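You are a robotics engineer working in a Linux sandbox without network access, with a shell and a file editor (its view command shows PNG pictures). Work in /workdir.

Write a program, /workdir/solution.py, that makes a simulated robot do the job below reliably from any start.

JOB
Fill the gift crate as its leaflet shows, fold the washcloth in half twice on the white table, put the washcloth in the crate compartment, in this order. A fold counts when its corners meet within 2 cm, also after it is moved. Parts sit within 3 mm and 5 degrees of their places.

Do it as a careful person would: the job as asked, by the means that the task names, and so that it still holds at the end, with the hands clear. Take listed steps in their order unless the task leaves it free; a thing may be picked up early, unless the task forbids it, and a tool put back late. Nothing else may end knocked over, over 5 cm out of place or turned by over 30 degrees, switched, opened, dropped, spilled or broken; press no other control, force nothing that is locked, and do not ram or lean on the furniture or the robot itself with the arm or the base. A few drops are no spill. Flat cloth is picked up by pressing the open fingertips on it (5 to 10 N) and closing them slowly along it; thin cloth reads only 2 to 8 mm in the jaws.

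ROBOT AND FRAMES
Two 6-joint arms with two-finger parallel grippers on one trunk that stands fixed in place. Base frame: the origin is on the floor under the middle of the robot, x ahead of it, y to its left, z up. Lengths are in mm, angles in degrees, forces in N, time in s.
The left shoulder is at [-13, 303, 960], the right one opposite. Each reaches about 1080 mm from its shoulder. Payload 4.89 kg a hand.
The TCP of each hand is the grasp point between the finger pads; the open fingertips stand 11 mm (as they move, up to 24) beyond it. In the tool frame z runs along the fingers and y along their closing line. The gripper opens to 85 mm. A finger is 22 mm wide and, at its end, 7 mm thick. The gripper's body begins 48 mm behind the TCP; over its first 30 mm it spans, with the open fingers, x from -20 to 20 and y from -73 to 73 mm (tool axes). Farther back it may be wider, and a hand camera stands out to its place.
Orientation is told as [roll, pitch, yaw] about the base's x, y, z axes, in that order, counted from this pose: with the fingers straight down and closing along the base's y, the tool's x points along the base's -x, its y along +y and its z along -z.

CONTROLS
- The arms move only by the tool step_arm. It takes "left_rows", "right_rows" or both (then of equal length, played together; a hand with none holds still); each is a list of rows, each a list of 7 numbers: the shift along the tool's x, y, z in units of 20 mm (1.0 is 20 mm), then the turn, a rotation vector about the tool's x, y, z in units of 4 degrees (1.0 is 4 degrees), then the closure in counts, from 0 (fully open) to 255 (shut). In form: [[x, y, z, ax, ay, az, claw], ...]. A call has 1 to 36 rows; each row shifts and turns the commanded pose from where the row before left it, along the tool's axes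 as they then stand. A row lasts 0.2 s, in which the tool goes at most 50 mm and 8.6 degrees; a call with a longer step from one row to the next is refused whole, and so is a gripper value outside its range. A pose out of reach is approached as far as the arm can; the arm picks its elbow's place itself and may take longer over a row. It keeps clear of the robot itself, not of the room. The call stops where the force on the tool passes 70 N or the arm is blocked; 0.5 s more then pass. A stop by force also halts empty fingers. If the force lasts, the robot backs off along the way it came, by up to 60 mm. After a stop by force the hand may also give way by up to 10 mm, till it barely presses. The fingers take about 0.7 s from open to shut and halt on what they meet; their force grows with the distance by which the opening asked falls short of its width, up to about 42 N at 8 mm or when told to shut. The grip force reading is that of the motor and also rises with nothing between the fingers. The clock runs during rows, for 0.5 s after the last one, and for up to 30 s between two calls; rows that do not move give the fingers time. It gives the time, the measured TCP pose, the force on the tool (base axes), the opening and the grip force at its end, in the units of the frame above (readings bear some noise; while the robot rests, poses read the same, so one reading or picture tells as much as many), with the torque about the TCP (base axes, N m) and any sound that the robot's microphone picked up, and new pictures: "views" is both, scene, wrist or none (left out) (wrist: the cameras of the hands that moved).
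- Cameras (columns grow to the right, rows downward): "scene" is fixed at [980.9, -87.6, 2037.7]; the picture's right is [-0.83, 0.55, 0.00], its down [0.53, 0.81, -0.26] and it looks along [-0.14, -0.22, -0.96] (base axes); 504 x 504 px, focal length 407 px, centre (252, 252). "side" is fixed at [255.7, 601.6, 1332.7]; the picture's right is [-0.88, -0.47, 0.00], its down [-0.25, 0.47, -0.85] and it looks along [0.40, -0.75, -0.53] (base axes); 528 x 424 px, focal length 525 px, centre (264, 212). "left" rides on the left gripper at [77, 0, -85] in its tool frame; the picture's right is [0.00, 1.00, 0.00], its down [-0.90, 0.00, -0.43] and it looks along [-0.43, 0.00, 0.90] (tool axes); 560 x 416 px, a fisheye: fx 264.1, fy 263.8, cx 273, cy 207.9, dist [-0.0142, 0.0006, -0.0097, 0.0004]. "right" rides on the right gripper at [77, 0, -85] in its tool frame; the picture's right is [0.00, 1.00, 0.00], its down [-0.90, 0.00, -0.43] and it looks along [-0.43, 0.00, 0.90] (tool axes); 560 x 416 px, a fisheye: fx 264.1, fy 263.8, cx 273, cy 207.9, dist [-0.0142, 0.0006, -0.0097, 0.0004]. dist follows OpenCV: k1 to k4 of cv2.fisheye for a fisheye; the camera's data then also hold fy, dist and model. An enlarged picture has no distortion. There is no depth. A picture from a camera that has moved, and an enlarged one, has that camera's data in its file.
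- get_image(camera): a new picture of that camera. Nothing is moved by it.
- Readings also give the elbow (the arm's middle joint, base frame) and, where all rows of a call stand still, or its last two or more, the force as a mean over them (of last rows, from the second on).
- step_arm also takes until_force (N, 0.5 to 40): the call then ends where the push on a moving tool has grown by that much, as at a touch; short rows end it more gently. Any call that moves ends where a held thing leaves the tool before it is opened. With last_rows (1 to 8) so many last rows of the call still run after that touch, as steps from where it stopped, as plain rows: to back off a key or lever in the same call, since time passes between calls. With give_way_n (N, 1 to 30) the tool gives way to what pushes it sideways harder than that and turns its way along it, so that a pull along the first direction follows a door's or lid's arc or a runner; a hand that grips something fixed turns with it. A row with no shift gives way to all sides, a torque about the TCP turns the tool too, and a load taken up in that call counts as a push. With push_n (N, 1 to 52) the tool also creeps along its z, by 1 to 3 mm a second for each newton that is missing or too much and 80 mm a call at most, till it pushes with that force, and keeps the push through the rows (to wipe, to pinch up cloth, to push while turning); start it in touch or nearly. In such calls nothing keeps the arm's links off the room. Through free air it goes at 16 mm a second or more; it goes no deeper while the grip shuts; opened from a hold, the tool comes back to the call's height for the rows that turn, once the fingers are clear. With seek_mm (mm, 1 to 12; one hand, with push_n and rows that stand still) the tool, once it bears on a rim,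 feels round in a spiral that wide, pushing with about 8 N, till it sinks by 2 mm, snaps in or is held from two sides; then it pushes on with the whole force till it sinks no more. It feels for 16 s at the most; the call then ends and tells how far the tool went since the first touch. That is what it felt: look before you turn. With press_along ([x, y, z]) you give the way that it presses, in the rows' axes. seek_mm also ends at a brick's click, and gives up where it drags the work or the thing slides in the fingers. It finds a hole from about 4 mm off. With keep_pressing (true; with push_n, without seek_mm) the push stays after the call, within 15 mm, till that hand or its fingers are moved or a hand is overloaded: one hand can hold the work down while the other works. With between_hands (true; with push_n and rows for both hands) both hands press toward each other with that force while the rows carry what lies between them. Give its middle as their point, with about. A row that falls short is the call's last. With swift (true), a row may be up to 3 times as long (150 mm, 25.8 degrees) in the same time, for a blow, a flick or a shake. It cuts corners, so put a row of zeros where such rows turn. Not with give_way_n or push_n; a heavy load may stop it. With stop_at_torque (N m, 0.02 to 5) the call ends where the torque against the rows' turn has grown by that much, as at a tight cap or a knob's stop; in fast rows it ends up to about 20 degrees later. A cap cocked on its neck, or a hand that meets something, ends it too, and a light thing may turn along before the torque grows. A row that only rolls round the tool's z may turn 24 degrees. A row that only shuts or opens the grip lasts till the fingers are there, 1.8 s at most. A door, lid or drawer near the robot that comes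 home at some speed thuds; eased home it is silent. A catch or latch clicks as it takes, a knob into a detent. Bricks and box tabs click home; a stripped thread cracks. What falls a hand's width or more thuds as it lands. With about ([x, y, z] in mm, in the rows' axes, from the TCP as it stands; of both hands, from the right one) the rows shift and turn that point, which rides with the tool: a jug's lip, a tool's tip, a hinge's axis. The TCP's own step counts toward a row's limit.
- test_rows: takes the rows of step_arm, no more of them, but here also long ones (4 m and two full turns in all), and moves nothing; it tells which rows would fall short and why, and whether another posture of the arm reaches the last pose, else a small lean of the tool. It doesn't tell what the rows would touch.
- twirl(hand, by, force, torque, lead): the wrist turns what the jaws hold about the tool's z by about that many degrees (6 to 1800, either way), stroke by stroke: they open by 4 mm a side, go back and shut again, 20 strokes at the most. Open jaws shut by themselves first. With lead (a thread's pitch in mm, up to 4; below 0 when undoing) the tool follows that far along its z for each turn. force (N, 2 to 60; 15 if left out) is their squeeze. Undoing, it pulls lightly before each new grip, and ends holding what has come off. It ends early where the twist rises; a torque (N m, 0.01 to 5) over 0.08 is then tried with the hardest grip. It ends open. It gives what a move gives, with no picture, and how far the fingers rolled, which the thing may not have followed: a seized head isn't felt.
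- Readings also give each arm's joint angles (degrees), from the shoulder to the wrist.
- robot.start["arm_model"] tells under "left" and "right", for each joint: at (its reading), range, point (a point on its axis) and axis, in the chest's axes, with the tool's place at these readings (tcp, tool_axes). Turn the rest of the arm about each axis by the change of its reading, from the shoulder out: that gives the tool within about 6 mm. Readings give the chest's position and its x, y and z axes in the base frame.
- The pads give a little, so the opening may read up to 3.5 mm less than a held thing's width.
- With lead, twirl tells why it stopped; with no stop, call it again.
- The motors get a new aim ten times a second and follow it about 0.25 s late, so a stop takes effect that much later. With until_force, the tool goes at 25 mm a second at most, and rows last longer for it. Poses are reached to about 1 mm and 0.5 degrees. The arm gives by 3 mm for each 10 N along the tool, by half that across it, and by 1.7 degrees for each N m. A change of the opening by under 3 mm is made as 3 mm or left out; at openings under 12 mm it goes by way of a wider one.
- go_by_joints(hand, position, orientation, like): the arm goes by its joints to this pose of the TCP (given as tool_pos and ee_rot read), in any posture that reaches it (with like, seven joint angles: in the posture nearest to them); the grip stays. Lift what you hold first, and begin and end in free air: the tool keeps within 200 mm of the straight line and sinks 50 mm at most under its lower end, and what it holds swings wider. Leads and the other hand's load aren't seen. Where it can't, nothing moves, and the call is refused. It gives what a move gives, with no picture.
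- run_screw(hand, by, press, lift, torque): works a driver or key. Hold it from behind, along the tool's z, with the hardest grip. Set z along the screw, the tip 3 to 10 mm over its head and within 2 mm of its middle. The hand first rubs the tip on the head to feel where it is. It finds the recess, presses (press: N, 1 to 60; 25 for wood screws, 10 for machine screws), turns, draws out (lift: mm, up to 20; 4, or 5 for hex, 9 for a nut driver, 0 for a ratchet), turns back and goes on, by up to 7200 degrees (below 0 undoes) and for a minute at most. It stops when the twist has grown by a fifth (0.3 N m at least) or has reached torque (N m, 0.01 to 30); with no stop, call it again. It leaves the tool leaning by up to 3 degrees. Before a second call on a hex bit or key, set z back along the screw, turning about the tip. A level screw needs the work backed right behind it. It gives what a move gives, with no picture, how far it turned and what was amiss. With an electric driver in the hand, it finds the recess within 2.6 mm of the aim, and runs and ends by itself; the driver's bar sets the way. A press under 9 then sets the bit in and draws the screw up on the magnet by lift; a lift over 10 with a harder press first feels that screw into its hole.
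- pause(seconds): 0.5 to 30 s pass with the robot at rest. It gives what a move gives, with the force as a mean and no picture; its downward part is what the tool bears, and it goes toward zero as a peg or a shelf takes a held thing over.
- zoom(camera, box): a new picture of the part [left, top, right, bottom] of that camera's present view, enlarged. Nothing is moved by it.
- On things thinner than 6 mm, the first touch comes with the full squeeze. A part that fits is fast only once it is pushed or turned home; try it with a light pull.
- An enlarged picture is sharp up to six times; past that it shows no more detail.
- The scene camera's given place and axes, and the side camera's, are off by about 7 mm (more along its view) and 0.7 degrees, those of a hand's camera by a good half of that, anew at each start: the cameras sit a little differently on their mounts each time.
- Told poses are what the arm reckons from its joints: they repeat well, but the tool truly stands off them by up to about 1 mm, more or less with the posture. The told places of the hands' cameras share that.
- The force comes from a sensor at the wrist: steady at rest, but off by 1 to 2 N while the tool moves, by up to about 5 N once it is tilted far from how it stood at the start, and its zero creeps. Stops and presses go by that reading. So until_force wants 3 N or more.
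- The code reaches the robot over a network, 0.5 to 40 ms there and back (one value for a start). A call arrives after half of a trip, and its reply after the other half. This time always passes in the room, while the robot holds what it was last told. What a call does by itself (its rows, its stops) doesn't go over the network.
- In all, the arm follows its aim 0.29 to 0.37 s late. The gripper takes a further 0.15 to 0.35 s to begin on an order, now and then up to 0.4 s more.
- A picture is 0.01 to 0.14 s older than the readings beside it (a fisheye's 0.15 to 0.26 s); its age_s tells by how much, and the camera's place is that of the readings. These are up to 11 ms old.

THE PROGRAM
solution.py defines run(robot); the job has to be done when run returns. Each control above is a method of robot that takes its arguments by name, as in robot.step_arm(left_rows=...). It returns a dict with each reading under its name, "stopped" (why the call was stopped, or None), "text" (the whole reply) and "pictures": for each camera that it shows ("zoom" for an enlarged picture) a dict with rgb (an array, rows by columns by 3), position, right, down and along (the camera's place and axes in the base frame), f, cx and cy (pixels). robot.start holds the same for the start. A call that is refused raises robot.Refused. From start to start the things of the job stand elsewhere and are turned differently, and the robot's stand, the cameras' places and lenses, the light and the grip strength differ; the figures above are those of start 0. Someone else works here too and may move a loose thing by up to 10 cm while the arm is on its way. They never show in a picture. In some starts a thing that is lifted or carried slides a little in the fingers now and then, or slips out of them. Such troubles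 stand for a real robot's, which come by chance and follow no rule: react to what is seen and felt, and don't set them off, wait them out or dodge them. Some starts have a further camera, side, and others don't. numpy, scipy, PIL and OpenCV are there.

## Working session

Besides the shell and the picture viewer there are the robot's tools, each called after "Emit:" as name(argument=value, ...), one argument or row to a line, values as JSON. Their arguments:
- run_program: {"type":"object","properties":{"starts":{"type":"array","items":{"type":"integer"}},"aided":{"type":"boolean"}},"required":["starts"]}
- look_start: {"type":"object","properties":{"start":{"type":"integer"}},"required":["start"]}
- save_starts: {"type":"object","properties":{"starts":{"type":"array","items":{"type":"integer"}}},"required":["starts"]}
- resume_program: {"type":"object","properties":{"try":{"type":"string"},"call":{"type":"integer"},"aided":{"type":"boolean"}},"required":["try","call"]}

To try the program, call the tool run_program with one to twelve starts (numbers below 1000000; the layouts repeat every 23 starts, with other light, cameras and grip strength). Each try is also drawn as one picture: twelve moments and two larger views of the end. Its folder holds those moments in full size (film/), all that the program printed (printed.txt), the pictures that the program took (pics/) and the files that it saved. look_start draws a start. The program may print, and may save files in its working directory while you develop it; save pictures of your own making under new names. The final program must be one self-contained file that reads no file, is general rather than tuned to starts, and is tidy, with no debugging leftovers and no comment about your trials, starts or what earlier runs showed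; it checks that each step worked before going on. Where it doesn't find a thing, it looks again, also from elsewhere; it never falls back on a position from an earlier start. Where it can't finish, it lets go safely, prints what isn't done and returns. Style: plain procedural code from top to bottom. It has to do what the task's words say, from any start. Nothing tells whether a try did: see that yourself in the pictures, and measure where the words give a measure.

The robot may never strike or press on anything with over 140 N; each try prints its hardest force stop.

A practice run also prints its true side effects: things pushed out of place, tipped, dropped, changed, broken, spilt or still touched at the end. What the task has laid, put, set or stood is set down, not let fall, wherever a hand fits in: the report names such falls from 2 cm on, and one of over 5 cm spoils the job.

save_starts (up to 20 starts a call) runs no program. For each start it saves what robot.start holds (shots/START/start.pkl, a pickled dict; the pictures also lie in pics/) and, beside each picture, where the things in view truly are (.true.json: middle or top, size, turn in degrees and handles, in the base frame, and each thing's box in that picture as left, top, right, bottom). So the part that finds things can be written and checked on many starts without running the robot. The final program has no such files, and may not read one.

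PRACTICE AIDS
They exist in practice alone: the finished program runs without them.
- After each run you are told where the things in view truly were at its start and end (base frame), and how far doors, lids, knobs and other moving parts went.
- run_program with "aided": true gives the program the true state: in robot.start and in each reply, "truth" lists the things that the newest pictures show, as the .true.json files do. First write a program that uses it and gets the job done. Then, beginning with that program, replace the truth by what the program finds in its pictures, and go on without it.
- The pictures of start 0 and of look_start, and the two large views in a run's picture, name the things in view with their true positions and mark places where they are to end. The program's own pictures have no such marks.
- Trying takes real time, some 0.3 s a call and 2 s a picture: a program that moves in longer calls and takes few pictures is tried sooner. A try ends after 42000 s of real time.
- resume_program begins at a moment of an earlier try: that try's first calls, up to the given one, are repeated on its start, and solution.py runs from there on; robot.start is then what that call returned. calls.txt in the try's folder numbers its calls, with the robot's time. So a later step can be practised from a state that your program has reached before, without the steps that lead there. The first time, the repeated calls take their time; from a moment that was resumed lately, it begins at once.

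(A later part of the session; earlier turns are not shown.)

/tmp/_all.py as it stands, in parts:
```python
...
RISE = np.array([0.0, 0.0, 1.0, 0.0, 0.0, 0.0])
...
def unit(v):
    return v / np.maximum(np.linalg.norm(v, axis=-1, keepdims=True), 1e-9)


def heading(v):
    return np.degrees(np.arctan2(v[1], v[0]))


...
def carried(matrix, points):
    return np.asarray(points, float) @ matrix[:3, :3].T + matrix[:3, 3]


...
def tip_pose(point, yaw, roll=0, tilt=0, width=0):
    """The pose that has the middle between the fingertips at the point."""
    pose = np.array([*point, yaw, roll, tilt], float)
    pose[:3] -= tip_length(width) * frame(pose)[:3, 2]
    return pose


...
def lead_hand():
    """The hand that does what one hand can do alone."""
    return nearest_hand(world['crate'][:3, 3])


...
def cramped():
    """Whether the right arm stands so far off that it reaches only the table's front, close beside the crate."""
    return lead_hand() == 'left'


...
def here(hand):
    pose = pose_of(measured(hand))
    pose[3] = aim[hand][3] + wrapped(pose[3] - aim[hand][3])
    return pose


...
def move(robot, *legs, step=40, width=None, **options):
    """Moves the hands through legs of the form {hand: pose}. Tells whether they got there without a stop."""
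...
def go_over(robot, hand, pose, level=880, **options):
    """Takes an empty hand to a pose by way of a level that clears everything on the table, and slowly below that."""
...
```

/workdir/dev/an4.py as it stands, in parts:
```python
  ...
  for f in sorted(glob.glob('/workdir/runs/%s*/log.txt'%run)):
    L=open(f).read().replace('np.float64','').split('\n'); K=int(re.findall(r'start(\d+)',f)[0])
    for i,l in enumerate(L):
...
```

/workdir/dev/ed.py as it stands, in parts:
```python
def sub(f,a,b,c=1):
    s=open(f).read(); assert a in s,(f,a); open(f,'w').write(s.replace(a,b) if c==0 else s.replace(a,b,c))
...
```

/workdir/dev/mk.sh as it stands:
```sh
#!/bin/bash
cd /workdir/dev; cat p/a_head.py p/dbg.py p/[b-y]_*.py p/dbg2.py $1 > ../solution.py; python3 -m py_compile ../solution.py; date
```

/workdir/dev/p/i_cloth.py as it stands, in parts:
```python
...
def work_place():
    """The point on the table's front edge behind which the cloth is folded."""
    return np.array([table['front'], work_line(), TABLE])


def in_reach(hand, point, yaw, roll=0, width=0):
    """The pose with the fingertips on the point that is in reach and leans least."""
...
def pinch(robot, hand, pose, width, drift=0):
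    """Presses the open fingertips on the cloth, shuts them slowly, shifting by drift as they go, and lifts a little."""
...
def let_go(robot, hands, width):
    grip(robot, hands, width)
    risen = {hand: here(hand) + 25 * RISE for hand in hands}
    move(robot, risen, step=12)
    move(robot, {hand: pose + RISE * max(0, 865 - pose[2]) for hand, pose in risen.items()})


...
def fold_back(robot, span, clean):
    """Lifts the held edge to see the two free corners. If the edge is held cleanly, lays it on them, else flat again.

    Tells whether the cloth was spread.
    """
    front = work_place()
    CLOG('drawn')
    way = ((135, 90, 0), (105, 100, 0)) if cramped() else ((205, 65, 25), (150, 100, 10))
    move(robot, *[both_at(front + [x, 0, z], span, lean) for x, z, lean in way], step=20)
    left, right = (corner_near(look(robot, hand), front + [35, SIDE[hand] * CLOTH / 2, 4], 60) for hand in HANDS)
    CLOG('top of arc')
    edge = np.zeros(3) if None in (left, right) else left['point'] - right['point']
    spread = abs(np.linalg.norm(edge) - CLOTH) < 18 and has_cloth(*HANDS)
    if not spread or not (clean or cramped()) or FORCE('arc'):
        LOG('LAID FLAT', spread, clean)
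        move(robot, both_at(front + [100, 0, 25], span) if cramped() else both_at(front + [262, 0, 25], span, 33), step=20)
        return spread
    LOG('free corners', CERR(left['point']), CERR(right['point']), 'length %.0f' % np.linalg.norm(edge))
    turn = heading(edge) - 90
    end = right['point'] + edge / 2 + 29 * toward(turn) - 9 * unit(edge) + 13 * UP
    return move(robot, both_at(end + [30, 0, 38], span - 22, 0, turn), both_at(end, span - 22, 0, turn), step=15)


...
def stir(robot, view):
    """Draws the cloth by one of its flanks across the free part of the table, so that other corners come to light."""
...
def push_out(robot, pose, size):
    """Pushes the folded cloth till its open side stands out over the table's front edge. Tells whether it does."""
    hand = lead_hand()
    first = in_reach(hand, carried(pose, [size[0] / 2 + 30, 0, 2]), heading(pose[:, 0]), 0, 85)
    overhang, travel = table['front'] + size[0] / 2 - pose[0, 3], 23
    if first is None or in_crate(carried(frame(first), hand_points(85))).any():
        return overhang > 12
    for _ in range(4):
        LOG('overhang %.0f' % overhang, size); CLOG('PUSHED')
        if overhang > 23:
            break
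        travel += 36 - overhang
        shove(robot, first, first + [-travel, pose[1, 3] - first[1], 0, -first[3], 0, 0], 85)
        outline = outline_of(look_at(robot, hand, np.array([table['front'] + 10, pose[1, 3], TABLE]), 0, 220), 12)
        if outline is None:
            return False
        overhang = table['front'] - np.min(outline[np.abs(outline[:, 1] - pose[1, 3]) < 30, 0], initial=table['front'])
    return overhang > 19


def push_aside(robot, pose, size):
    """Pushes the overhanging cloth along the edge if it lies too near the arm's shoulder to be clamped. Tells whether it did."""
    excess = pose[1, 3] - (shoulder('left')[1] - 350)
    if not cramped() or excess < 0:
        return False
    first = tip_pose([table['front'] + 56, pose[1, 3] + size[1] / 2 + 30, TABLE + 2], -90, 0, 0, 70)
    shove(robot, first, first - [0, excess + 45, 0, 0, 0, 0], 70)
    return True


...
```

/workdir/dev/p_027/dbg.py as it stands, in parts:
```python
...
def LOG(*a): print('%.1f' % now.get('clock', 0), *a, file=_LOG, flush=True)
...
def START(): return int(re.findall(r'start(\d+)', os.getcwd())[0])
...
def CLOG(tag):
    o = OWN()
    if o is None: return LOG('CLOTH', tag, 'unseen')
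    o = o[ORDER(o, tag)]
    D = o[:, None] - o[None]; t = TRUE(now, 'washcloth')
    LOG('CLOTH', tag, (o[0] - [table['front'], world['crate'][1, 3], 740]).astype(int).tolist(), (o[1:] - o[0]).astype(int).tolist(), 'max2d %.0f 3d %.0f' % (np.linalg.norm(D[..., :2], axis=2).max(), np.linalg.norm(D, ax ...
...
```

```bash
cd /workdir/dev/p; cat > /tmp/e.py <<'E'
import sys; sys.path.insert(0,'/workdir/dev')
from ed import *
f='i_cloth.py'
sub(f,"- 9 * unit(edge)","- (6 if cramped() else 9.5) * unit(edge)")
sub(f,"""    for _ in range(4):
        LOG('overhang %.0f' % overhang, size); CLOG('PUSHED')
        if overhang > 23:
            break
        travel += 36 - overhang
""","""    wanted = 27 if cramped() else 36
    for _ in range(4):
        LOG('overhang %.0f' % overhang, size); CLOG('PUSHED')
        if overhang > wanted - 13:
            break
        travel += wanted - overhang
""")
sub(f,"    return overhang > 19\n","    return overhang > wanted - 17\n")
sub(f,"table['front'] + 56, pose[1, 3] + size[1] / 2 + 30","table['front'] + 49, pose[1, 3] + size[1] / 2 + 30")
E
python3 /tmp/e.py; cd ..; cat > x13.py <<'E'
_cs, _count = cloth_shape, [0, 0]
VAR = {97: 'A', 98: 'A', 99: 'A', 100: 'B', 101: 'B', 102: 'B', 103: 'C', 104: 'C', 105: 'C'}.get(START())
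def shake_out(robot, pose, size):
    hand = lead_hand()
    grasp = in_reach(hand, carried(pose, [22 - size[0] / 2, 48 - size[1] / 2, 0]), heading(pose[:, 0]), 0, 44)
    go_over(robot, hand, grasp + 80 * RISE, width=44)
    move(robot, {hand: grasp}, step=5, until_force=4)
    pinch(robot, hand, here(hand), 44)
    CLOG('unfold pinch')
    front = work_place()
    move(robot, *[{hand: tip_pose(front + p, 0, 0, t)} for p, t in (([60, 30, 200], 0), ([190, 170, 300], 15))], step=25)
    CLOG('unfold up')
    move(robot, *[{hand: tip_pose(front + p, 0, 0, t)} for p, t in (([200, 170, 220], 15), ([60, -110, 30], 0))], step=25)
    let_go(robot, [hand], 50)
def cloth_shape(robot):
    _count[0] += 1
    if _count[0] > 13: raise RuntimeError('enough')
    view, pose, size, folds = _cs(robot)
    if folds == 2 and VAR and not _count[1]:
        _count[1] = 1
        LOG('REDO', VAR)
        if VAR == 'A': return view, pose, size, 0
        if VAR == 'B': stir(robot, view)
        else: shake_out(robot, pose, size)
        return _cs(robot)
    return view, pose, size, folds
E
./mk.sh x13.py
```

```text
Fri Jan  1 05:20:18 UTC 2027
```

Emit:
run_program(
  starts=[97,98,99,100,101,102,103,104,105,111,134,42],
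  aided=true,
)

```text
start 97: the program ran to its end; ended at 329 s after 178 calls; force stops 0; side effects: gift oil on the floor; picture: runs/030_start97/film.png
truly, at the start (base frame, mm): bamboo soap dish middle [764.0, -178.0, 750.0], turned -118.0 degrees; honey soap middle [771.0, -320.0, 752.0], turned -83.0 degrees; bath salts jar middle [773.0, -431.0, 768.0], turned 150.0 degrees; pink bath tablet middle [834.0, -576.0, 752.0], turned -141.0 degrees; bath oil vial middle [705.0, -284.0, 772.0], turned 5.0 degrees; washcloth middle [844.0, 84.0, 757.0], its own corners [[926.0, 100.0, 743.0], [926.0, -1.0, 743.0], [718.0, 132.0, 743.0], [895.0, 195.0, 744.0]], 36% lying open; white table top [1030.0, -122.0, 740.0], turned -90.0 degrees; crate compartment top [925.0, -238.0, 746.0], turned -90.0 degrees
truly, at the end (base frame, mm): bamboo soap dish middle [885.0, -390.0, 762.0], turned -90.0 degrees; honey soap middle [885.0, -389.0, 778.0], turned 90.0 degrees; bath salts jar middle [971.0, -376.0, 780.0], turned 154.0 degrees; pink bath tablet middle [970.0, -448.0, 764.0], turned -65.0 degrees; bath oil vial middle [901.0, -146.0, 13.0], turned -67.0 degrees; washcloth middle [844.0, 84.0, 757.0], its own corners [[926.0, 100.0, 743.0], [926.0, -1.0, 743.0], [718.0, 132.0, 743.0], [895.0, 195.0, 744.0]], 36% lying open; white table top [1030.0, -122.0, 740.0], turned -90.0 degrees; crate compartment top [925.0, -237.0, 746.0], turned -90.0 degrees; batch card middle [840.0, 540.0, 890.0], turned -87.0 degrees; gift crate middle [925.0, -317.0, 757.0], turned -90.0 degrees; gift set leaflet middle [1189.0, -287.0, 873.0], turned -86.0 degrees
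Stopped: the vial is not to be seen. Not in place: vial, washcloth.

start 98: the program ran to its end; ended at 773 s after 443 calls; force stops 0; side effects: washcloth on the floor; picture: runs/030_start98/film.png
truly, at the start (base frame, mm): bamboo soap dish middle [680.0, -5.0, 750.0], turned 1.0 degrees; honey soap middle [712.0, -303.0, 752.0], turned 154.0 degrees; bath salts jar middle [856.0, -491.0, 768.0], turned -9.0 degrees; pink bath tablet middle [734.0, -497.0, 752.0], turned 13.0 degrees; bath oil vial middle [655.0, -426.0, 772.0], turned 33.0 degrees; washcloth middle [884.0, 158.0, 760.0], its own corners [[962.0, 188.0, 743.0], [973.0, 87.0, 743.0], [755.0, 180.0, 743.0], [905.0, 290.0, 743.0]], 35% lying open; white table top [980.0, -72.0, 740.0], turned -90.0 degrees; crate compartment top [875.0, -188.0, 746.0], turned -90.0 degrees
truly, at the end (base frame, mm): bamboo soap dish middle [835.0, -339.0, 762.0], turned 90.0 degrees; honey soap middle [835.0, -338.0, 778.0], turned 91.0 degrees; bath salts jar middle [919.0, -324.0, 780.0], turned 45.0 degrees; pink bath tablet middle [919.0, -396.0, 764.0], turned 54.0 degrees; bath oil vial middle [834.0, -412.0, 784.0], turned -44.0 degrees; washcloth middle [588.0, 16.0, 16.0], its own corners [[600.0, -86.0, 3.0], [682.0, 109.0, 3.0], [511.0, 63.0, 22.0], [571.0, 112.0, 3.0]], 38% lying open; white table top [980.0, -72.0, 740.0], turned -90.0 degrees; crate compartment top [874.0, -185.0, 746.0], turned -90.0 degrees; batch card middle [790.0, 590.0, 890.0], turned -87.0 degrees
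Stopped: enough. Not in place: washcloth.

start 99: the program ran to its end; ended at 917 s after 486 calls; force stops 0; side effects: washcloth on the floor; picture: runs/030_start99/film.png
truly, at the start (base frame, mm): bamboo soap dish middle [710.0, -274.0, 750.0], turned -67.0 degrees; honey soap middle [707.0, -392.0, 752.0], turned 112.0 degrees; bath salts jar middle [705.0, -115.0, 768.0], turned 10.0 degrees; pink bath tablet middle [909.0, -632.0, 752.0], turned -88.0 degrees; bath oil vial middle [679.0, -479.0, 772.0], turned -107.0 degrees; washcloth middle [850.0, 43.0, 757.0], its own corners [[935.0, 76.0, 744.0], [955.0, -14.0, 743.0], [706.0, 34.0, 743.0], [869.0, 176.0, 744.0]], 42% lying open; white table top [980.0, -172.0, 740.0], turned -90.0 degrees; crate compartment top [875.0, -288.0, 746.0], turned -90.0 degrees
truly, at the end (base frame, mm): bamboo soap dish middle [837.0, -450.0, 762.0], turned -88.0 degrees; honey soap middle [836.0, -451.0, 778.0], turned 92.0 degrees; bath salts jar middle [924.0, -433.0, 780.0], turned 11.0 degrees; pink bath tablet middle [925.0, -505.0, 764.0], turned -18.0 degrees; bath oil vial middle [840.0, -523.0, 784.0], turned -178.0 degrees; washcloth middle [584.0, -49.0, 12.0], its own corners [[474.0, 52.0, 11.0], [702.0, -67.0, 3.0], [685.0, -84.0, 3.0], [649.0, 23.0, 4.0]], 41% lying open; white table top [980.0, -172.0, 740.0], turned -90.0 degrees; crate compartment top [873.0, -295.0, 746.0], turned -89.0 degrees; batch card middle [790.0, 490.0, 890.0], turned -87.0 degrees
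Stopped: enough. Not in place: washcloth.

start 100: the program ran to its end; ended at 1038 s after 544 calls; force stops 0; side effects: none; picture: runs/030_start100/film.png
truly, at the start (base frame, mm): bamboo soap dish middle [696.0, -109.0, 750.0], turned 131.0 degrees; honey soap middle [775.0, -635.0, 752.0], turned -77.0 degrees; bath salts jar middle [702.0, -294.0, 768.0], turned -76.0 degrees; pink bath tablet middle [715.0, -498.0, 752.0], turned -92.0 degrees; bath oil vial middle [730.0, -439.0, 772.0], turned -80.0 degrees; washcloth middle [835.0, 79.0, 757.0], its own corners [[912.0, 131.0, 746.0], [951.0, 40.0, 743.0], [694.0, 50.0, 743.0], [818.0, 208.0, 744.0]], 39% lying open; white table top [980.0, -172.0, 740.0], turned -90.0 degrees; crate compartment top [875.0, -288.0, 746.0], turned -90.0 degrees; gift crate middle [875.0, -367.0, 757.0], turned -90.0 degrees
truly, at the end (base frame, mm): bamboo soap dish middle [838.0, -449.0, 762.0], turned 92.0 degrees; honey soap middle [838.0, -449.0, 778.0], turned -88.0 degrees; bath salts jar middle [922.0, -432.0, 780.0], turned -73.0 degrees; pink bath tablet middle [925.0, -505.0, 764.0], turned -145.0 degrees; bath oil vial middle [839.0, -522.0, 784.0], turned -150.0 degrees; washcloth middle [717.0, -7.0, 746.0], its own corners [[654.0, 135.0, 743.0], [649.0, -142.0, 744.0], [656.0, -140.0, 749.0], [654.0, 119.0, 751.0]], 53% lying open; white table top [980.0, -172.0, 740.0], turned -90.0 degrees; crate compartment top [874.0, -294.0, 746.0], turned -89.0 degrees; batch card middle [790.0, 490.0, 890.0], turned -87.0 degrees; gift crate middle [876.0, -374.0, 757.0], turned -89.0 degrees
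Stopped: enough. Not in place: washcloth.

start 101: the program ran to its end; ended at 1116 s after 549 calls; force stops 0; side effects: none; picture: runs/030_start101/film.png
truly, at the start (base frame, mm): bamboo soap dish middle [702.0, 44.0, 750.0], turned -117.0 degrees; honey soap middle [708.0, -312.0, 752.0], turned -123.0 degrees; bath salts jar middle [814.0, -505.0, 768.0], turned -148.0 degrees; pink bath tablet middle [689.0, -520.0, 752.0], turned 158.0 degrees; bath oil vial middle [721.0, -440.0, 772.0], turned 78.0 degrees; washcloth middle [865.0, 165.0, 758.0], its own corners [[941.0, 203.0, 743.0], [966.0, 128.0, 751.0], [731.0, 161.0, 744.0], [889.0, 283.0, 744.0]], 35% lying open; white table top [980.0, -72.0, 740.0], turned -90.0 degrees; crate compartment top [875.0, -188.0, 746.0], turned -90.0 degrees
truly, at the end (base frame, mm): bamboo soap dish middle [842.0, -415.0, 762.0], turned 87.0 degrees; honey soap middle [842.0, -415.0, 778.0], turned 88.0 degrees; bath salts jar middle [929.0, -404.0, 780.0], turned -84.0 degrees; pink bath tablet middle [925.0, -476.0, 764.0], turned -124.0 degrees; bath oil vial middle [837.0, -487.0, 784.0], turned -9.0 degrees; washcloth middle [719.0, 8.0, 753.0], its own corners [[660.0, -58.0, 761.0], [654.0, -58.0, 754.0], [663.0, -59.0, 748.0], [653.0, -53.0, 743.0]], 27% lying open; white table top [980.0, -72.0, 740.0], turned -90.0 degrees; crate compartment top [889.0, -263.0, 746.0], turned -93.0 degrees; batch card middle [790.0, 590.0, 890.0], turned -87.0 degrees
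Stopped: enough. Not in place: washcloth.

start 102: the program ran to its end; ended at 1095 s after 580 calls; force stops 0; side effects: none; picture: runs/030_start102/film.png
truly, at the start (base frame, mm): bamboo soap dish middle [747.0, -120.0, 750.0], turned 70.0 degrees; honey soap middle [697.0, -323.0, 752.0], turned -118.0 degrees; bath salts jar middle [713.0, -663.0, 768.0], turned 114.0 degrees; pink bath tablet middle [681.0, -581.0, 752.0], turned -63.0 degrees; bath oil vial middle [711.0, -515.0, 772.0], turned -73.0 degrees; washcloth middle [888.0, 36.0, 758.0], its own corners [[974.0, 62.0, 747.0], [992.0, -8.0, 754.0], [752.0, 20.0, 744.0], [916.0, 152.0, 744.0]], 36% lying open; white table top [980.0, -172.0, 740.0], turned -90.0 degrees; crate compartment top [875.0, -288.0, 746.0], turned -90.0 degrees; gift crate middle [875.0, -367.0, 757.0], turned -90.0 degrees
truly, at the end (base frame, mm): bamboo soap dish middle [836.0, -467.0, 762.0], turned 90.0 degrees; honey soap middle [836.0, -467.0, 778.0], turned -89.0 degrees; bath salts jar middle [922.0, -450.0, 780.0], turned 130.0 degrees; pink bath tablet middle [922.0, -523.0, 764.0], turned 34.0 degrees; bath oil vial middle [836.0, -540.0, 784.0], turned 10.0 degrees; washcloth middle [860.0, -292.0, 758.0], its own corners [[784.0, -353.0, 750.0], [790.0, -347.0, 771.0], [808.0, -364.0, 761.0], [792.0, -357.0, 755.0]], 27% lying open; white table top [980.0, -172.0, 740.0], turned -90.0 degrees; crate compartment top [873.0, -312.0, 746.0], turned -89.0 degrees; gift crate middle [874.0, -392.0, 757.0], turned -89.0 degrees; gift set leaflet middle [1150.0, -219.0, 873.0], turned -76.0 degrees
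The crate is filled, and the washcloth lies folded in its compartment.

start 103: the program ran to its end; ended at 837 s after 472 calls; force stops 0; side effects: none; picture: runs/030_start103/film.png
truly, at the start (base frame, mm): bamboo soap dish middle [712.0, -161.0, 750.0], turned 60.0 degrees; honey soap middle [726.0, -348.0, 752.0], turned 85.0 degrees; bath salts jar middle [710.0, -457.0, 768.0], turned 15.0 degrees; pink bath tablet middle [644.0, -447.0, 752.0], turned 179.0 degrees; bath oil vial middle [720.0, -634.0, 772.0], turned 53.0 degrees; washcloth middle [864.0, 34.0, 757.0], its own corners [[938.0, 84.0, 743.0], [978.0, -5.0, 743.0], [736.0, 22.0, 743.0], [834.0, 168.0, 743.0]], 37% lying open; white table top [980.0, -172.0, 740.0], turned -90.0 degrees; crate compartment top [875.0, -288.0, 746.0], turned -90.0 degrees
truly, at the end (base frame, mm): bamboo soap dish middle [835.0, -442.0, 762.0], turned -90.0 degrees; honey soap middle [835.0, -442.0, 778.0], turned 90.0 degrees; bath salts jar middle [921.0, -427.0, 780.0], turned 22.0 degrees; pink bath tablet middle [923.0, -499.0, 764.0], turned 151.0 degrees; bath oil vial middle [836.0, -514.0, 784.0], turned 33.0 degrees; washcloth middle [869.0, -291.0, 762.0], its own corners [[811.0, -359.0, 763.0], [802.0, -349.0, 784.0], [818.0, -353.0, 780.0], [806.0, -362.0, 774.0]], 26% lying open; white table top [980.0, -172.0, 740.0], turned -90.0 degrees; crate compartment top [875.0, -288.0, 746.0], turned -90.0 degrees; gift crate middle [875.0, -367.0, 757.0], turned -90.0 degrees; gift set leaflet middle [1163.0, -195.0, 873.0], turned -81.0 degrees; batch card middle [790.0, 490.0, 890.0], turned -87.0 degrees
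The crate is filled, and the washcloth lies folded in its compartment.

start 104: the program ran to its end; ended at 761 s after 404 calls; force stops 0; side effects: none; picture: runs/030_start104/film.png
truly, at the start (base frame, mm): bamboo soap dish middle [703.0, -112.0, 750.0], turned -36.0 degrees; honey soap middle [714.0, -269.0, 752.0], turned 121.0 degrees; bath salts jar middle [710.0, -362.0, 768.0], turned 119.0 degrees; pink bath tablet middle [832.0, -497.0, 752.0], turned -114.0 degrees; bath oil vial middle [640.0, -249.0, 772.0], turned -26.0 degrees; washcloth middle [855.0, 138.0, 757.0], its own corners [[935.0, 143.0, 751.0], [923.0, 46.0, 743.0], [730.0, 200.0, 744.0], [922.0, 253.0, 744.0]], 38% lying open; white table top [980.0, -72.0, 740.0], turned -90.0 degrees; crate compartment top [875.0, -188.0, 746.0], turned -90.0 degrees; gift crate middle [875.0, -267.0, 757.0], turned -90.0 degrees
truly, at the end (base frame, mm): bamboo soap dish middle [864.0, -392.0, 762.0], turned -99.0 degrees; honey soap middle [863.0, -391.0, 778.0], turned 81.0 degrees; bath salts jar middle [951.0, -390.0, 780.0], turned 107.0 degrees; pink bath tablet middle [939.0, -462.0, 764.0], turned -108.0 degrees; bath oil vial middle [852.0, -464.0, 784.0], turned -127.0 degrees; washcloth middle [804.0, 98.0, 747.0], its own corners [[877.0, 231.0, 751.0], [880.0, -23.0, 753.0], [660.0, -24.0, 745.0], [741.0, 236.0, 743.0]], 71% lying open; white table top [980.0, -72.0, 740.0], turned -90.0 degrees; crate compartment top [928.0, -246.0, 746.0], turned -99.0 degrees; gift set leaflet middle [1153.0, -84.0, 873.0], turned -84.0 degrees; batch card middle [790.0, 590.0, 890.0], turned -87.0 degrees; gift crate middle [915.0, -325.0, 757.0], turned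 -99.0 degrees
Stopped: enough. Not in place: washcloth.

start 105: the program ran to its end; ended at 1130 s after 579 calls; force stops 0; side effects: none; picture: runs/030_start105/film.png
truly, at the start (base frame, mm): bamboo soap dish middle [725.0, -34.0, 750.0], turned 109.0 degrees; honey soap middle [708.0, -265.0, 752.0], turned -77.0 degrees; bath salts jar middle [649.0, -386.0, 768.0], turned -35.0 degrees; pink bath tablet middle [716.0, -487.0, 752.0], turned -105.0 degrees; bath oil vial middle [824.0, -554.0, 772.0], turned -76.0 degrees; washcloth middle [767.0, 96.0, 756.0], its own corners [[848.0, 124.0, 743.0], [857.0, 11.0, 743.0], [629.0, 123.0, 745.0], [817.0, 216.0, 744.0]], 41% lying open; white table top [980.0, -122.0, 740.0], turned -90.0 degrees; crate compartment top [875.0, -238.0, 746.0], turned -90.0 degrees
truly, at the end (base frame, mm): bamboo soap dish middle [848.0, -428.0, 762.0], turned -87.0 degrees; honey soap middle [848.0, -428.0, 778.0], turned -87.0 degrees; bath salts jar middle [932.0, -410.0, 780.0], turned -32.0 degrees; pink bath tablet middle [936.0, -482.0, 764.0], turned -137.0 degrees; bath oil vial middle [851.0, -502.0, 784.0], turned -93.0 degrees; washcloth middle [842.0, 33.0, 755.0], its own corners [[734.0, 74.0, 743.0], [824.0, 67.0, 779.0], [777.0, -49.0, 743.0], [918.0, -85.0, 757.0]], 38% lying open; white table top [980.0, -122.0, 740.0], turned -90.0 degrees; crate compartment top [880.0, -273.0, 746.0], turned -87.0 degrees; gift set leaflet middle [1154.0, -165.0, 873.0], turned -91.0 degrees; gift crate middle [884.0, -353.0, 757.0], turned -87.0 degrees; batch card middle [790.0, 540.0, 890.0], turned -87.0 degrees
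Stopped: enough. Not in place: washcloth.

start 111: the program ran to its end; ended at 541 s after 278 calls; force stops 0; side effects: none; picture: runs/030_start111/film.png
truly, at the start (base frame, mm): bamboo soap dish middle [548.0, 523.0, 750.0], turned -69.0 degrees; honey soap middle [631.0, 343.0, 752.0], turned 154.0 degrees; bath salts jar middle [909.0, 123.0, 768.0], turned 155.0 degrees; pink bath tablet middle [789.0, 239.0, 752.0], turned -50.0 degrees; bath oil vial middle [765.0, 163.0, 772.0], turned 3.0 degrees; washcloth middle [541.0, 700.0, 755.0], its own corners [[603.0, 754.0, 747.0], [639.0, 664.0, 743.0], [397.0, 668.0, 743.0], [512.0, 841.0, 743.0]], 43% lying open; white table top [744.0, 642.0, 740.0], turned -45.0 degrees; crate compartment top [751.0, 486.0, 746.0], turned -45.0 degrees
truly, at the end (base frame, mm): bamboo soap dish middle [834.0, 349.0, 762.0], turned -45.0 degrees; honey soap middle [834.0, 351.0, 778.0], turned 135.0 degrees; bath salts jar middle [884.0, 420.0, 780.0], turned -164.0 degrees; pink bath tablet middle [934.0, 369.0, 764.0], turned -64.0 degrees; bath oil vial middle [886.0, 296.0, 784.0], turned -38.0 degrees; washcloth middle [751.0, 482.0, 760.0], its own corners [[745.0, 395.0, 772.0], [751.0, 393.0, 752.0], [758.0, 394.0, 756.0], [747.0, 391.0, 763.0]], 26% lying open; white table top [744.0, 642.0, 740.0], turned -45.0 degrees; crate compartment top [754.0, 486.0, 746.0], turned -45.0 degrees; gift crate middle [809.0, 429.0, 757.0], turned -45.0 degrees; gift set leaflet middle [1022.0, 652.0, 873.0], turned -42.0 degrees
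The crate is filled, and the washcloth lies folded in its compartment.

start 134: the program ran to its end; ended at 581 s after 304 calls; force stops 0; side effects: none; picture: runs/030_start134/film.png
truly, at the start (base frame, mm): bamboo soap dish middle [548.0, 523.0, 750.0], turned -69.0 degrees; honey soap middle [631.0, 343.0, 752.0], turned 154.0 degrees; bath salts jar middle [909.0, 123.0, 768.0], turned 155.0 degrees; pink bath tablet middle [789.0, 239.0, 752.0], turned -50.0 degrees; bath oil vial middle [765.0, 163.0, 772.0], turned 3.0 degrees; washcloth middle [541.0, 700.0, 755.0], its own corners [[603.0, 754.0, 747.0], [639.0, 664.0, 743.0], [397.0, 668.0, 743.0], [512.0, 841.0, 743.0]], 43% lying open; white table top [744.0, 642.0, 740.0], turned -45.0 degrees; crate compartment top [751.0, 486.0, 746.0], turned -45.0 degrees
truly, at the end (base frame, mm): bamboo soap dish middle [832.0, 351.0, 762.0], turned -45.0 degrees; honey soap middle [832.0, 351.0, 778.0], turned 136.0 degrees; bath salts jar middle [882.0, 421.0, 780.0], turned -173.0 degrees; pink bath tablet middle [933.0, 372.0, 764.0], turned -52.0 degrees; bath oil vial middle [884.0, 299.0, 784.0], turned -33.0 degrees; washcloth middle [756.0, 490.0, 758.0], its own corners [[744.0, 403.0, 772.0], [751.0, 400.0, 751.0], [763.0, 398.0, 755.0], [760.0, 394.0, 764.0]], 28% lying open; white table top [744.0, 642.0, 740.0], turned -45.0 degrees; crate compartment top [751.0, 488.0, 746.0], turned -45.0 degrees; gift crate middle [807.0, 431.0, 757.0], turned -45.0 degrees; gift set leaflet middle [1022.0, 652.0, 873.0], turned -42.0 degrees
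The crate is filled, and the washcloth lies folded in its compartment.

start 42: the program ran to its end; ended at 500 s after 269 calls; force stops 0; side effects: none; picture: runs/030_start42/film.png
truly, at the start (base frame, mm): bamboo soap dish middle [548.0, 523.0, 750.0], turned -69.0 degrees; honey soap middle [631.0, 343.0, 752.0], turned 154.0 degrees; bath salts jar middle [909.0, 123.0, 768.0], turned 155.0 degrees; pink bath tablet middle [789.0, 239.0, 752.0], turned -50.0 degrees; bath oil vial middle [765.0, 163.0, 772.0], turned 3.0 degrees; washcloth middle [541.0, 700.0, 755.0], its own corners [[603.0, 754.0, 747.0], [639.0, 664.0, 743.0], [397.0, 668.0, 743.0], [512.0, 841.0, 743.0]], 43% lying open; white table top [744.0, 642.0, 740.0], turned -45.0 degrees; crate compartment top [751.0, 486.0, 746.0], turned -45.0 degrees
truly, at the end (base frame, mm): bamboo soap dish middle [828.0, 347.0, 762.0], turned -45.0 degrees; honey soap middle [827.0, 347.0, 778.0], turned 136.0 degrees; bath salts jar middle [880.0, 418.0, 780.0], turned -170.0 degrees; pink bath tablet middle [931.0, 367.0, 764.0], turned -76.0 degrees; bath oil vial middle [881.0, 294.0, 784.0], turned -21.0 degrees; washcloth middle [745.0, 479.0, 759.0], its own corners [[736.0, 391.0, 770.0], [735.0, 390.0, 753.0], [755.0, 391.0, 755.0], [741.0, 385.0, 763.0]], 27% lying open; white table top [744.0, 642.0, 740.0], turned -45.0 degrees; crate compartment top [748.0, 484.0, 746.0], turned -45.0 degrees; gift crate middle [805.0, 427.0, 757.0], turned -45.0 degrees; gift set leaflet middle [1022.0, 652.0, 873.0], turned -42.0 degrees
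The crate is filled, and the washcloth lies folded in its compartment.
```

```bash
cd /workdir/runs; awk '/SEATED tablet/{f=1} f' 030_start97/log.txt | grep -v " look " | cut -c1-260 | sed 's/np.float64//g' | head -70
```

```text
237.6 SEATED tablet [ 0.9  0.2 -1.3] 0
237.6 PLAN vial (array([ 707.2, -285.3,  786.8,   -6.1,    0. ,  -15. ]), array([ 881.9, -465.8,  798.8,   89.5,    0. ,  -15. ]), 26, True)
254.7 move [('r', [707.2, -285.3, 880.0, -6.1, 0.0, -15.0], [-0.4, -0.6, 0.7, 0.2, -0.3, 0.2], [-0.2, 0.3, 0.9], [-0.06, -0.05, 0.02], 42.0)]   
255.7 move [('r', [707.2, -285.3, 853.8, -6.1, 0.0, -15.0], [-0.4, -0.1, 0.0, 0.1, 0.2, -0.1], [-0.4, 0.8, 0.9], [-0.13, -0.09, 0.04], 42.0)]   
255.7 close vial [ 703.9 -286.9  740. ] -171.1 q 0.83 ERR [0.5 1.  0. ]  tilt 0
257.7 move [('r', [706.5, -287.2, 853.8, -6.1, 0.0, -15.0], [0.4, -0.3, -0.8, 0.2, 0.2, -0.1], [0.3, 0.8, 0.9], [-0.12, 0.01, 0.04], 42.0)]   
261.2 move [('r', [706.5, -287.2, 786.8, -6.1, 0.0, -15.0], [0.4, -0.2, -0.1, -0.3, -0.3, 0.1], [-0.1, 0.9, 1.5], [-0.14, -0.06, 0.06], 42.0)]   
262.0 move [('r', [706.5, -287.2, 786.8, -6.1, 0.0, -15.0], [-0.5, 0.2, 0.1, 0.2, 0.2, -0.1], [0.1, 0.2, 1.2], [-0.04, -0.02, 0.03], 42.0)]   
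264.5 grip 17 [(25.5, 22.6, [0.0, 0.5, 1.1])] 
267.8 move [('r', [881.9, -465.8, 861.8, 89.5, 0.0, -15.0], [-92.9, 93.5, -15.0, -50.1, 0.2, 0.1], [-0.2, 0.2, 0.1], [-0.05, -0.01, 0.0], 16.8)] stopped in row 13 (right hand): the held thing left the tool; the comm ASTRAY !!stopped in row 13 (right hand): the
269.3 grip 33 [(32.8, 0.1, [-0.2, 0.7, 0.3])] 
270.5 move [('r', [789.2, -372.6, 891.9, 39.3, 0.2, -14.9], [-0.3, 0.2, 0.0, 0.0, 0.0, 0.0], [0.2, 0.8, 0.2], [-0.11, 0.05, 0.0], 32.8)]   !!heard: thud
273.6 move [('r', [761.9, -356.2, 966.8, -35.1, 0.0, 20.0], [-0.2, -0.6, 0.2, -0.1, 0.2, 0.0], [-0.2, -1.1, -0.6], [0.14, -0.02, 0.04], 85.3)]   
276.5 move [('r', [804.2, -374.5, 969.2, -2.1, 0.0, 0.0], [-0.3, 0.5, 0.2, 0.2, 0.0, -0.2], [-0.2, -0.4, 0.6], [0.07, -0.04, -0.01], 85.3)]   
279.9 move [('r', [764.8, -395.1, 966.8, 43.7, 0.0, 20.0], [0.4, 0.6, -0.6, -0.1, -0.3, 0.1], [0.4, -1.2, 0.1], [0.16, 0.06, 0.07], 85.3)]   
279.9 located vial [ 787.  -373.9  832. ] lean 0 q 0.00 ERR [-113.2 -222.9  819. ]  tilt 90
283.2 move [('r', [766.7, -380.6, 941.5, -0.3, 0.0, 10.0], [-0.1, -1.4, -0.0, -0.1, -0.3, -0.1], [0.2, -1.0, 0.2], [0.17, 0.03, 0.02], 85.3)]   
287.2 move [('r', [766.7, -90.6, 941.5, -0.3, 0.0, 10.0], [-0.2, -0.4, 1.8, -0.1, 0.2, -0.1], [-0.6, -1.0, 0.0], [0.14, -0.07, 0.01], 85.3)]   
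291.8 move [('r', [839.9, -492.7, 941.5, -50.3, 0.0, 10.0], [1.0, 2.1, -0.4, 0.3, 0.2, -0.1], [-0.2, -0.4, -0.3], [0.05, -0.02, 0.01], 85.3)]   
296.1 move [('r', [886.7, -320.6, 941.5, -0.3, 0.0, 10.0], [0.8, -1.7, -0.5, -0.4, -0.3, -0.2], [-0.5, -0.9, 0.1], [0.14, -0.06, 0.02], 85.3)]   
299.8 move [('r', [842.8, 75.0, 881.2, -45.6, 0.0, 45.0], [-2.2, 0.3, 1.3, 0.3, 0.2, 0.2], [0.3, -1.9, -1.7], [0.1, -0.03, 0.09], 85.3)]   
303.1 move [('r', [873.5, 15.3, 906.8, 0.8, 0.0, 20.0], [-0.4, -0.2, -0.1, -0.2, 0.3, -0.1], [-0.2, -0.9, -0.6], [0.13, -0.04, 0.04], 85.3)]   
307.2 move [('r', [883.8, -7.3, 906.8, 48.3, 0.0, 20.0], [0.3, 0.5, -0.7, 0.2, 0.0, -0.1], [-0.5, -1.1, -0.1], [0.16, -0.09, 0.01], 85.3)]   
307.2 located vial [904.2  15.7 772. ] lean 0 q 0.00 ERR [  4.  166.7 759. ]  tilt 90
311.1 move [('r', [864.8, -412.3, 941.5, 59.7, 0.0, 10.0], [0.1, -0.1, 1.4, -0.2, 0.0, 0.0], [0.3, -0.5, 0.3], [0.08, 0.06, 0.02], 85.3)]   
316.4 move [('r', [805.1, -169.0, 941.5, -60.3, 0.0, 10.0], [-1.2, 0.4, -1.0, 0.2, 0.1, 0.2], [0.1, -0.8, 0.1], [0.13, 0.03, -0.01], 85.3)]   
319.4 move [('r', [831.0, 76.9, 881.2, -37.6, 0.0, 45.0], [-0.0, -0.0, 0.3, -0.2, -0.1, -0.5], [-0.7, -2.3, -1.9], [0.15, -0.17, 0.19], 85.3)]   
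322.5 move [('r', [867.5, 25.5, 906.8, -0.6, 0.0, 20.0], [-0.3, -0.5, -0.1, -0.0, -0.2, 0.5], [-0.1, -1.7, -0.1], [0.24, -0.01, 0.05], 85.3)]   
325.7 move [('r', [875.6, 4.4, 906.8, 42.7, 0.0, 20.0], [0.8, 0.6, 0.0, 0.4, 0.2, -0.1], [-0.1, -1.0, 0.2], [0.13, 0.0, 0.02], 85.3)]   
325.7 located vial [898.2  25.2 772. ] lean 0 q 0.00 ERR [ -2.  176.2 759. ]  tilt 90
325.7 FAILED the vial is not to be seen
327.7 move [('l', [481.8, 366.2, 1000.4, -30.0, 0.0, 0.0], [0.0, 0.0, -0.1, 0.0, 0.0, -0.0], [0.6, 0.5, 0.3], [-0.09, 0.09, 0.0], 85.3)]   
329.0 move [('r', [876.5, 4.9, 960.0, 43.0, 0.2, 19.9], [-0.5, -0.4, -0.2, 0.0, 0.0, 0.0], [0.2, -0.8, -0.4], [0.13, 0.02, 0.02], 85.3)]   
```

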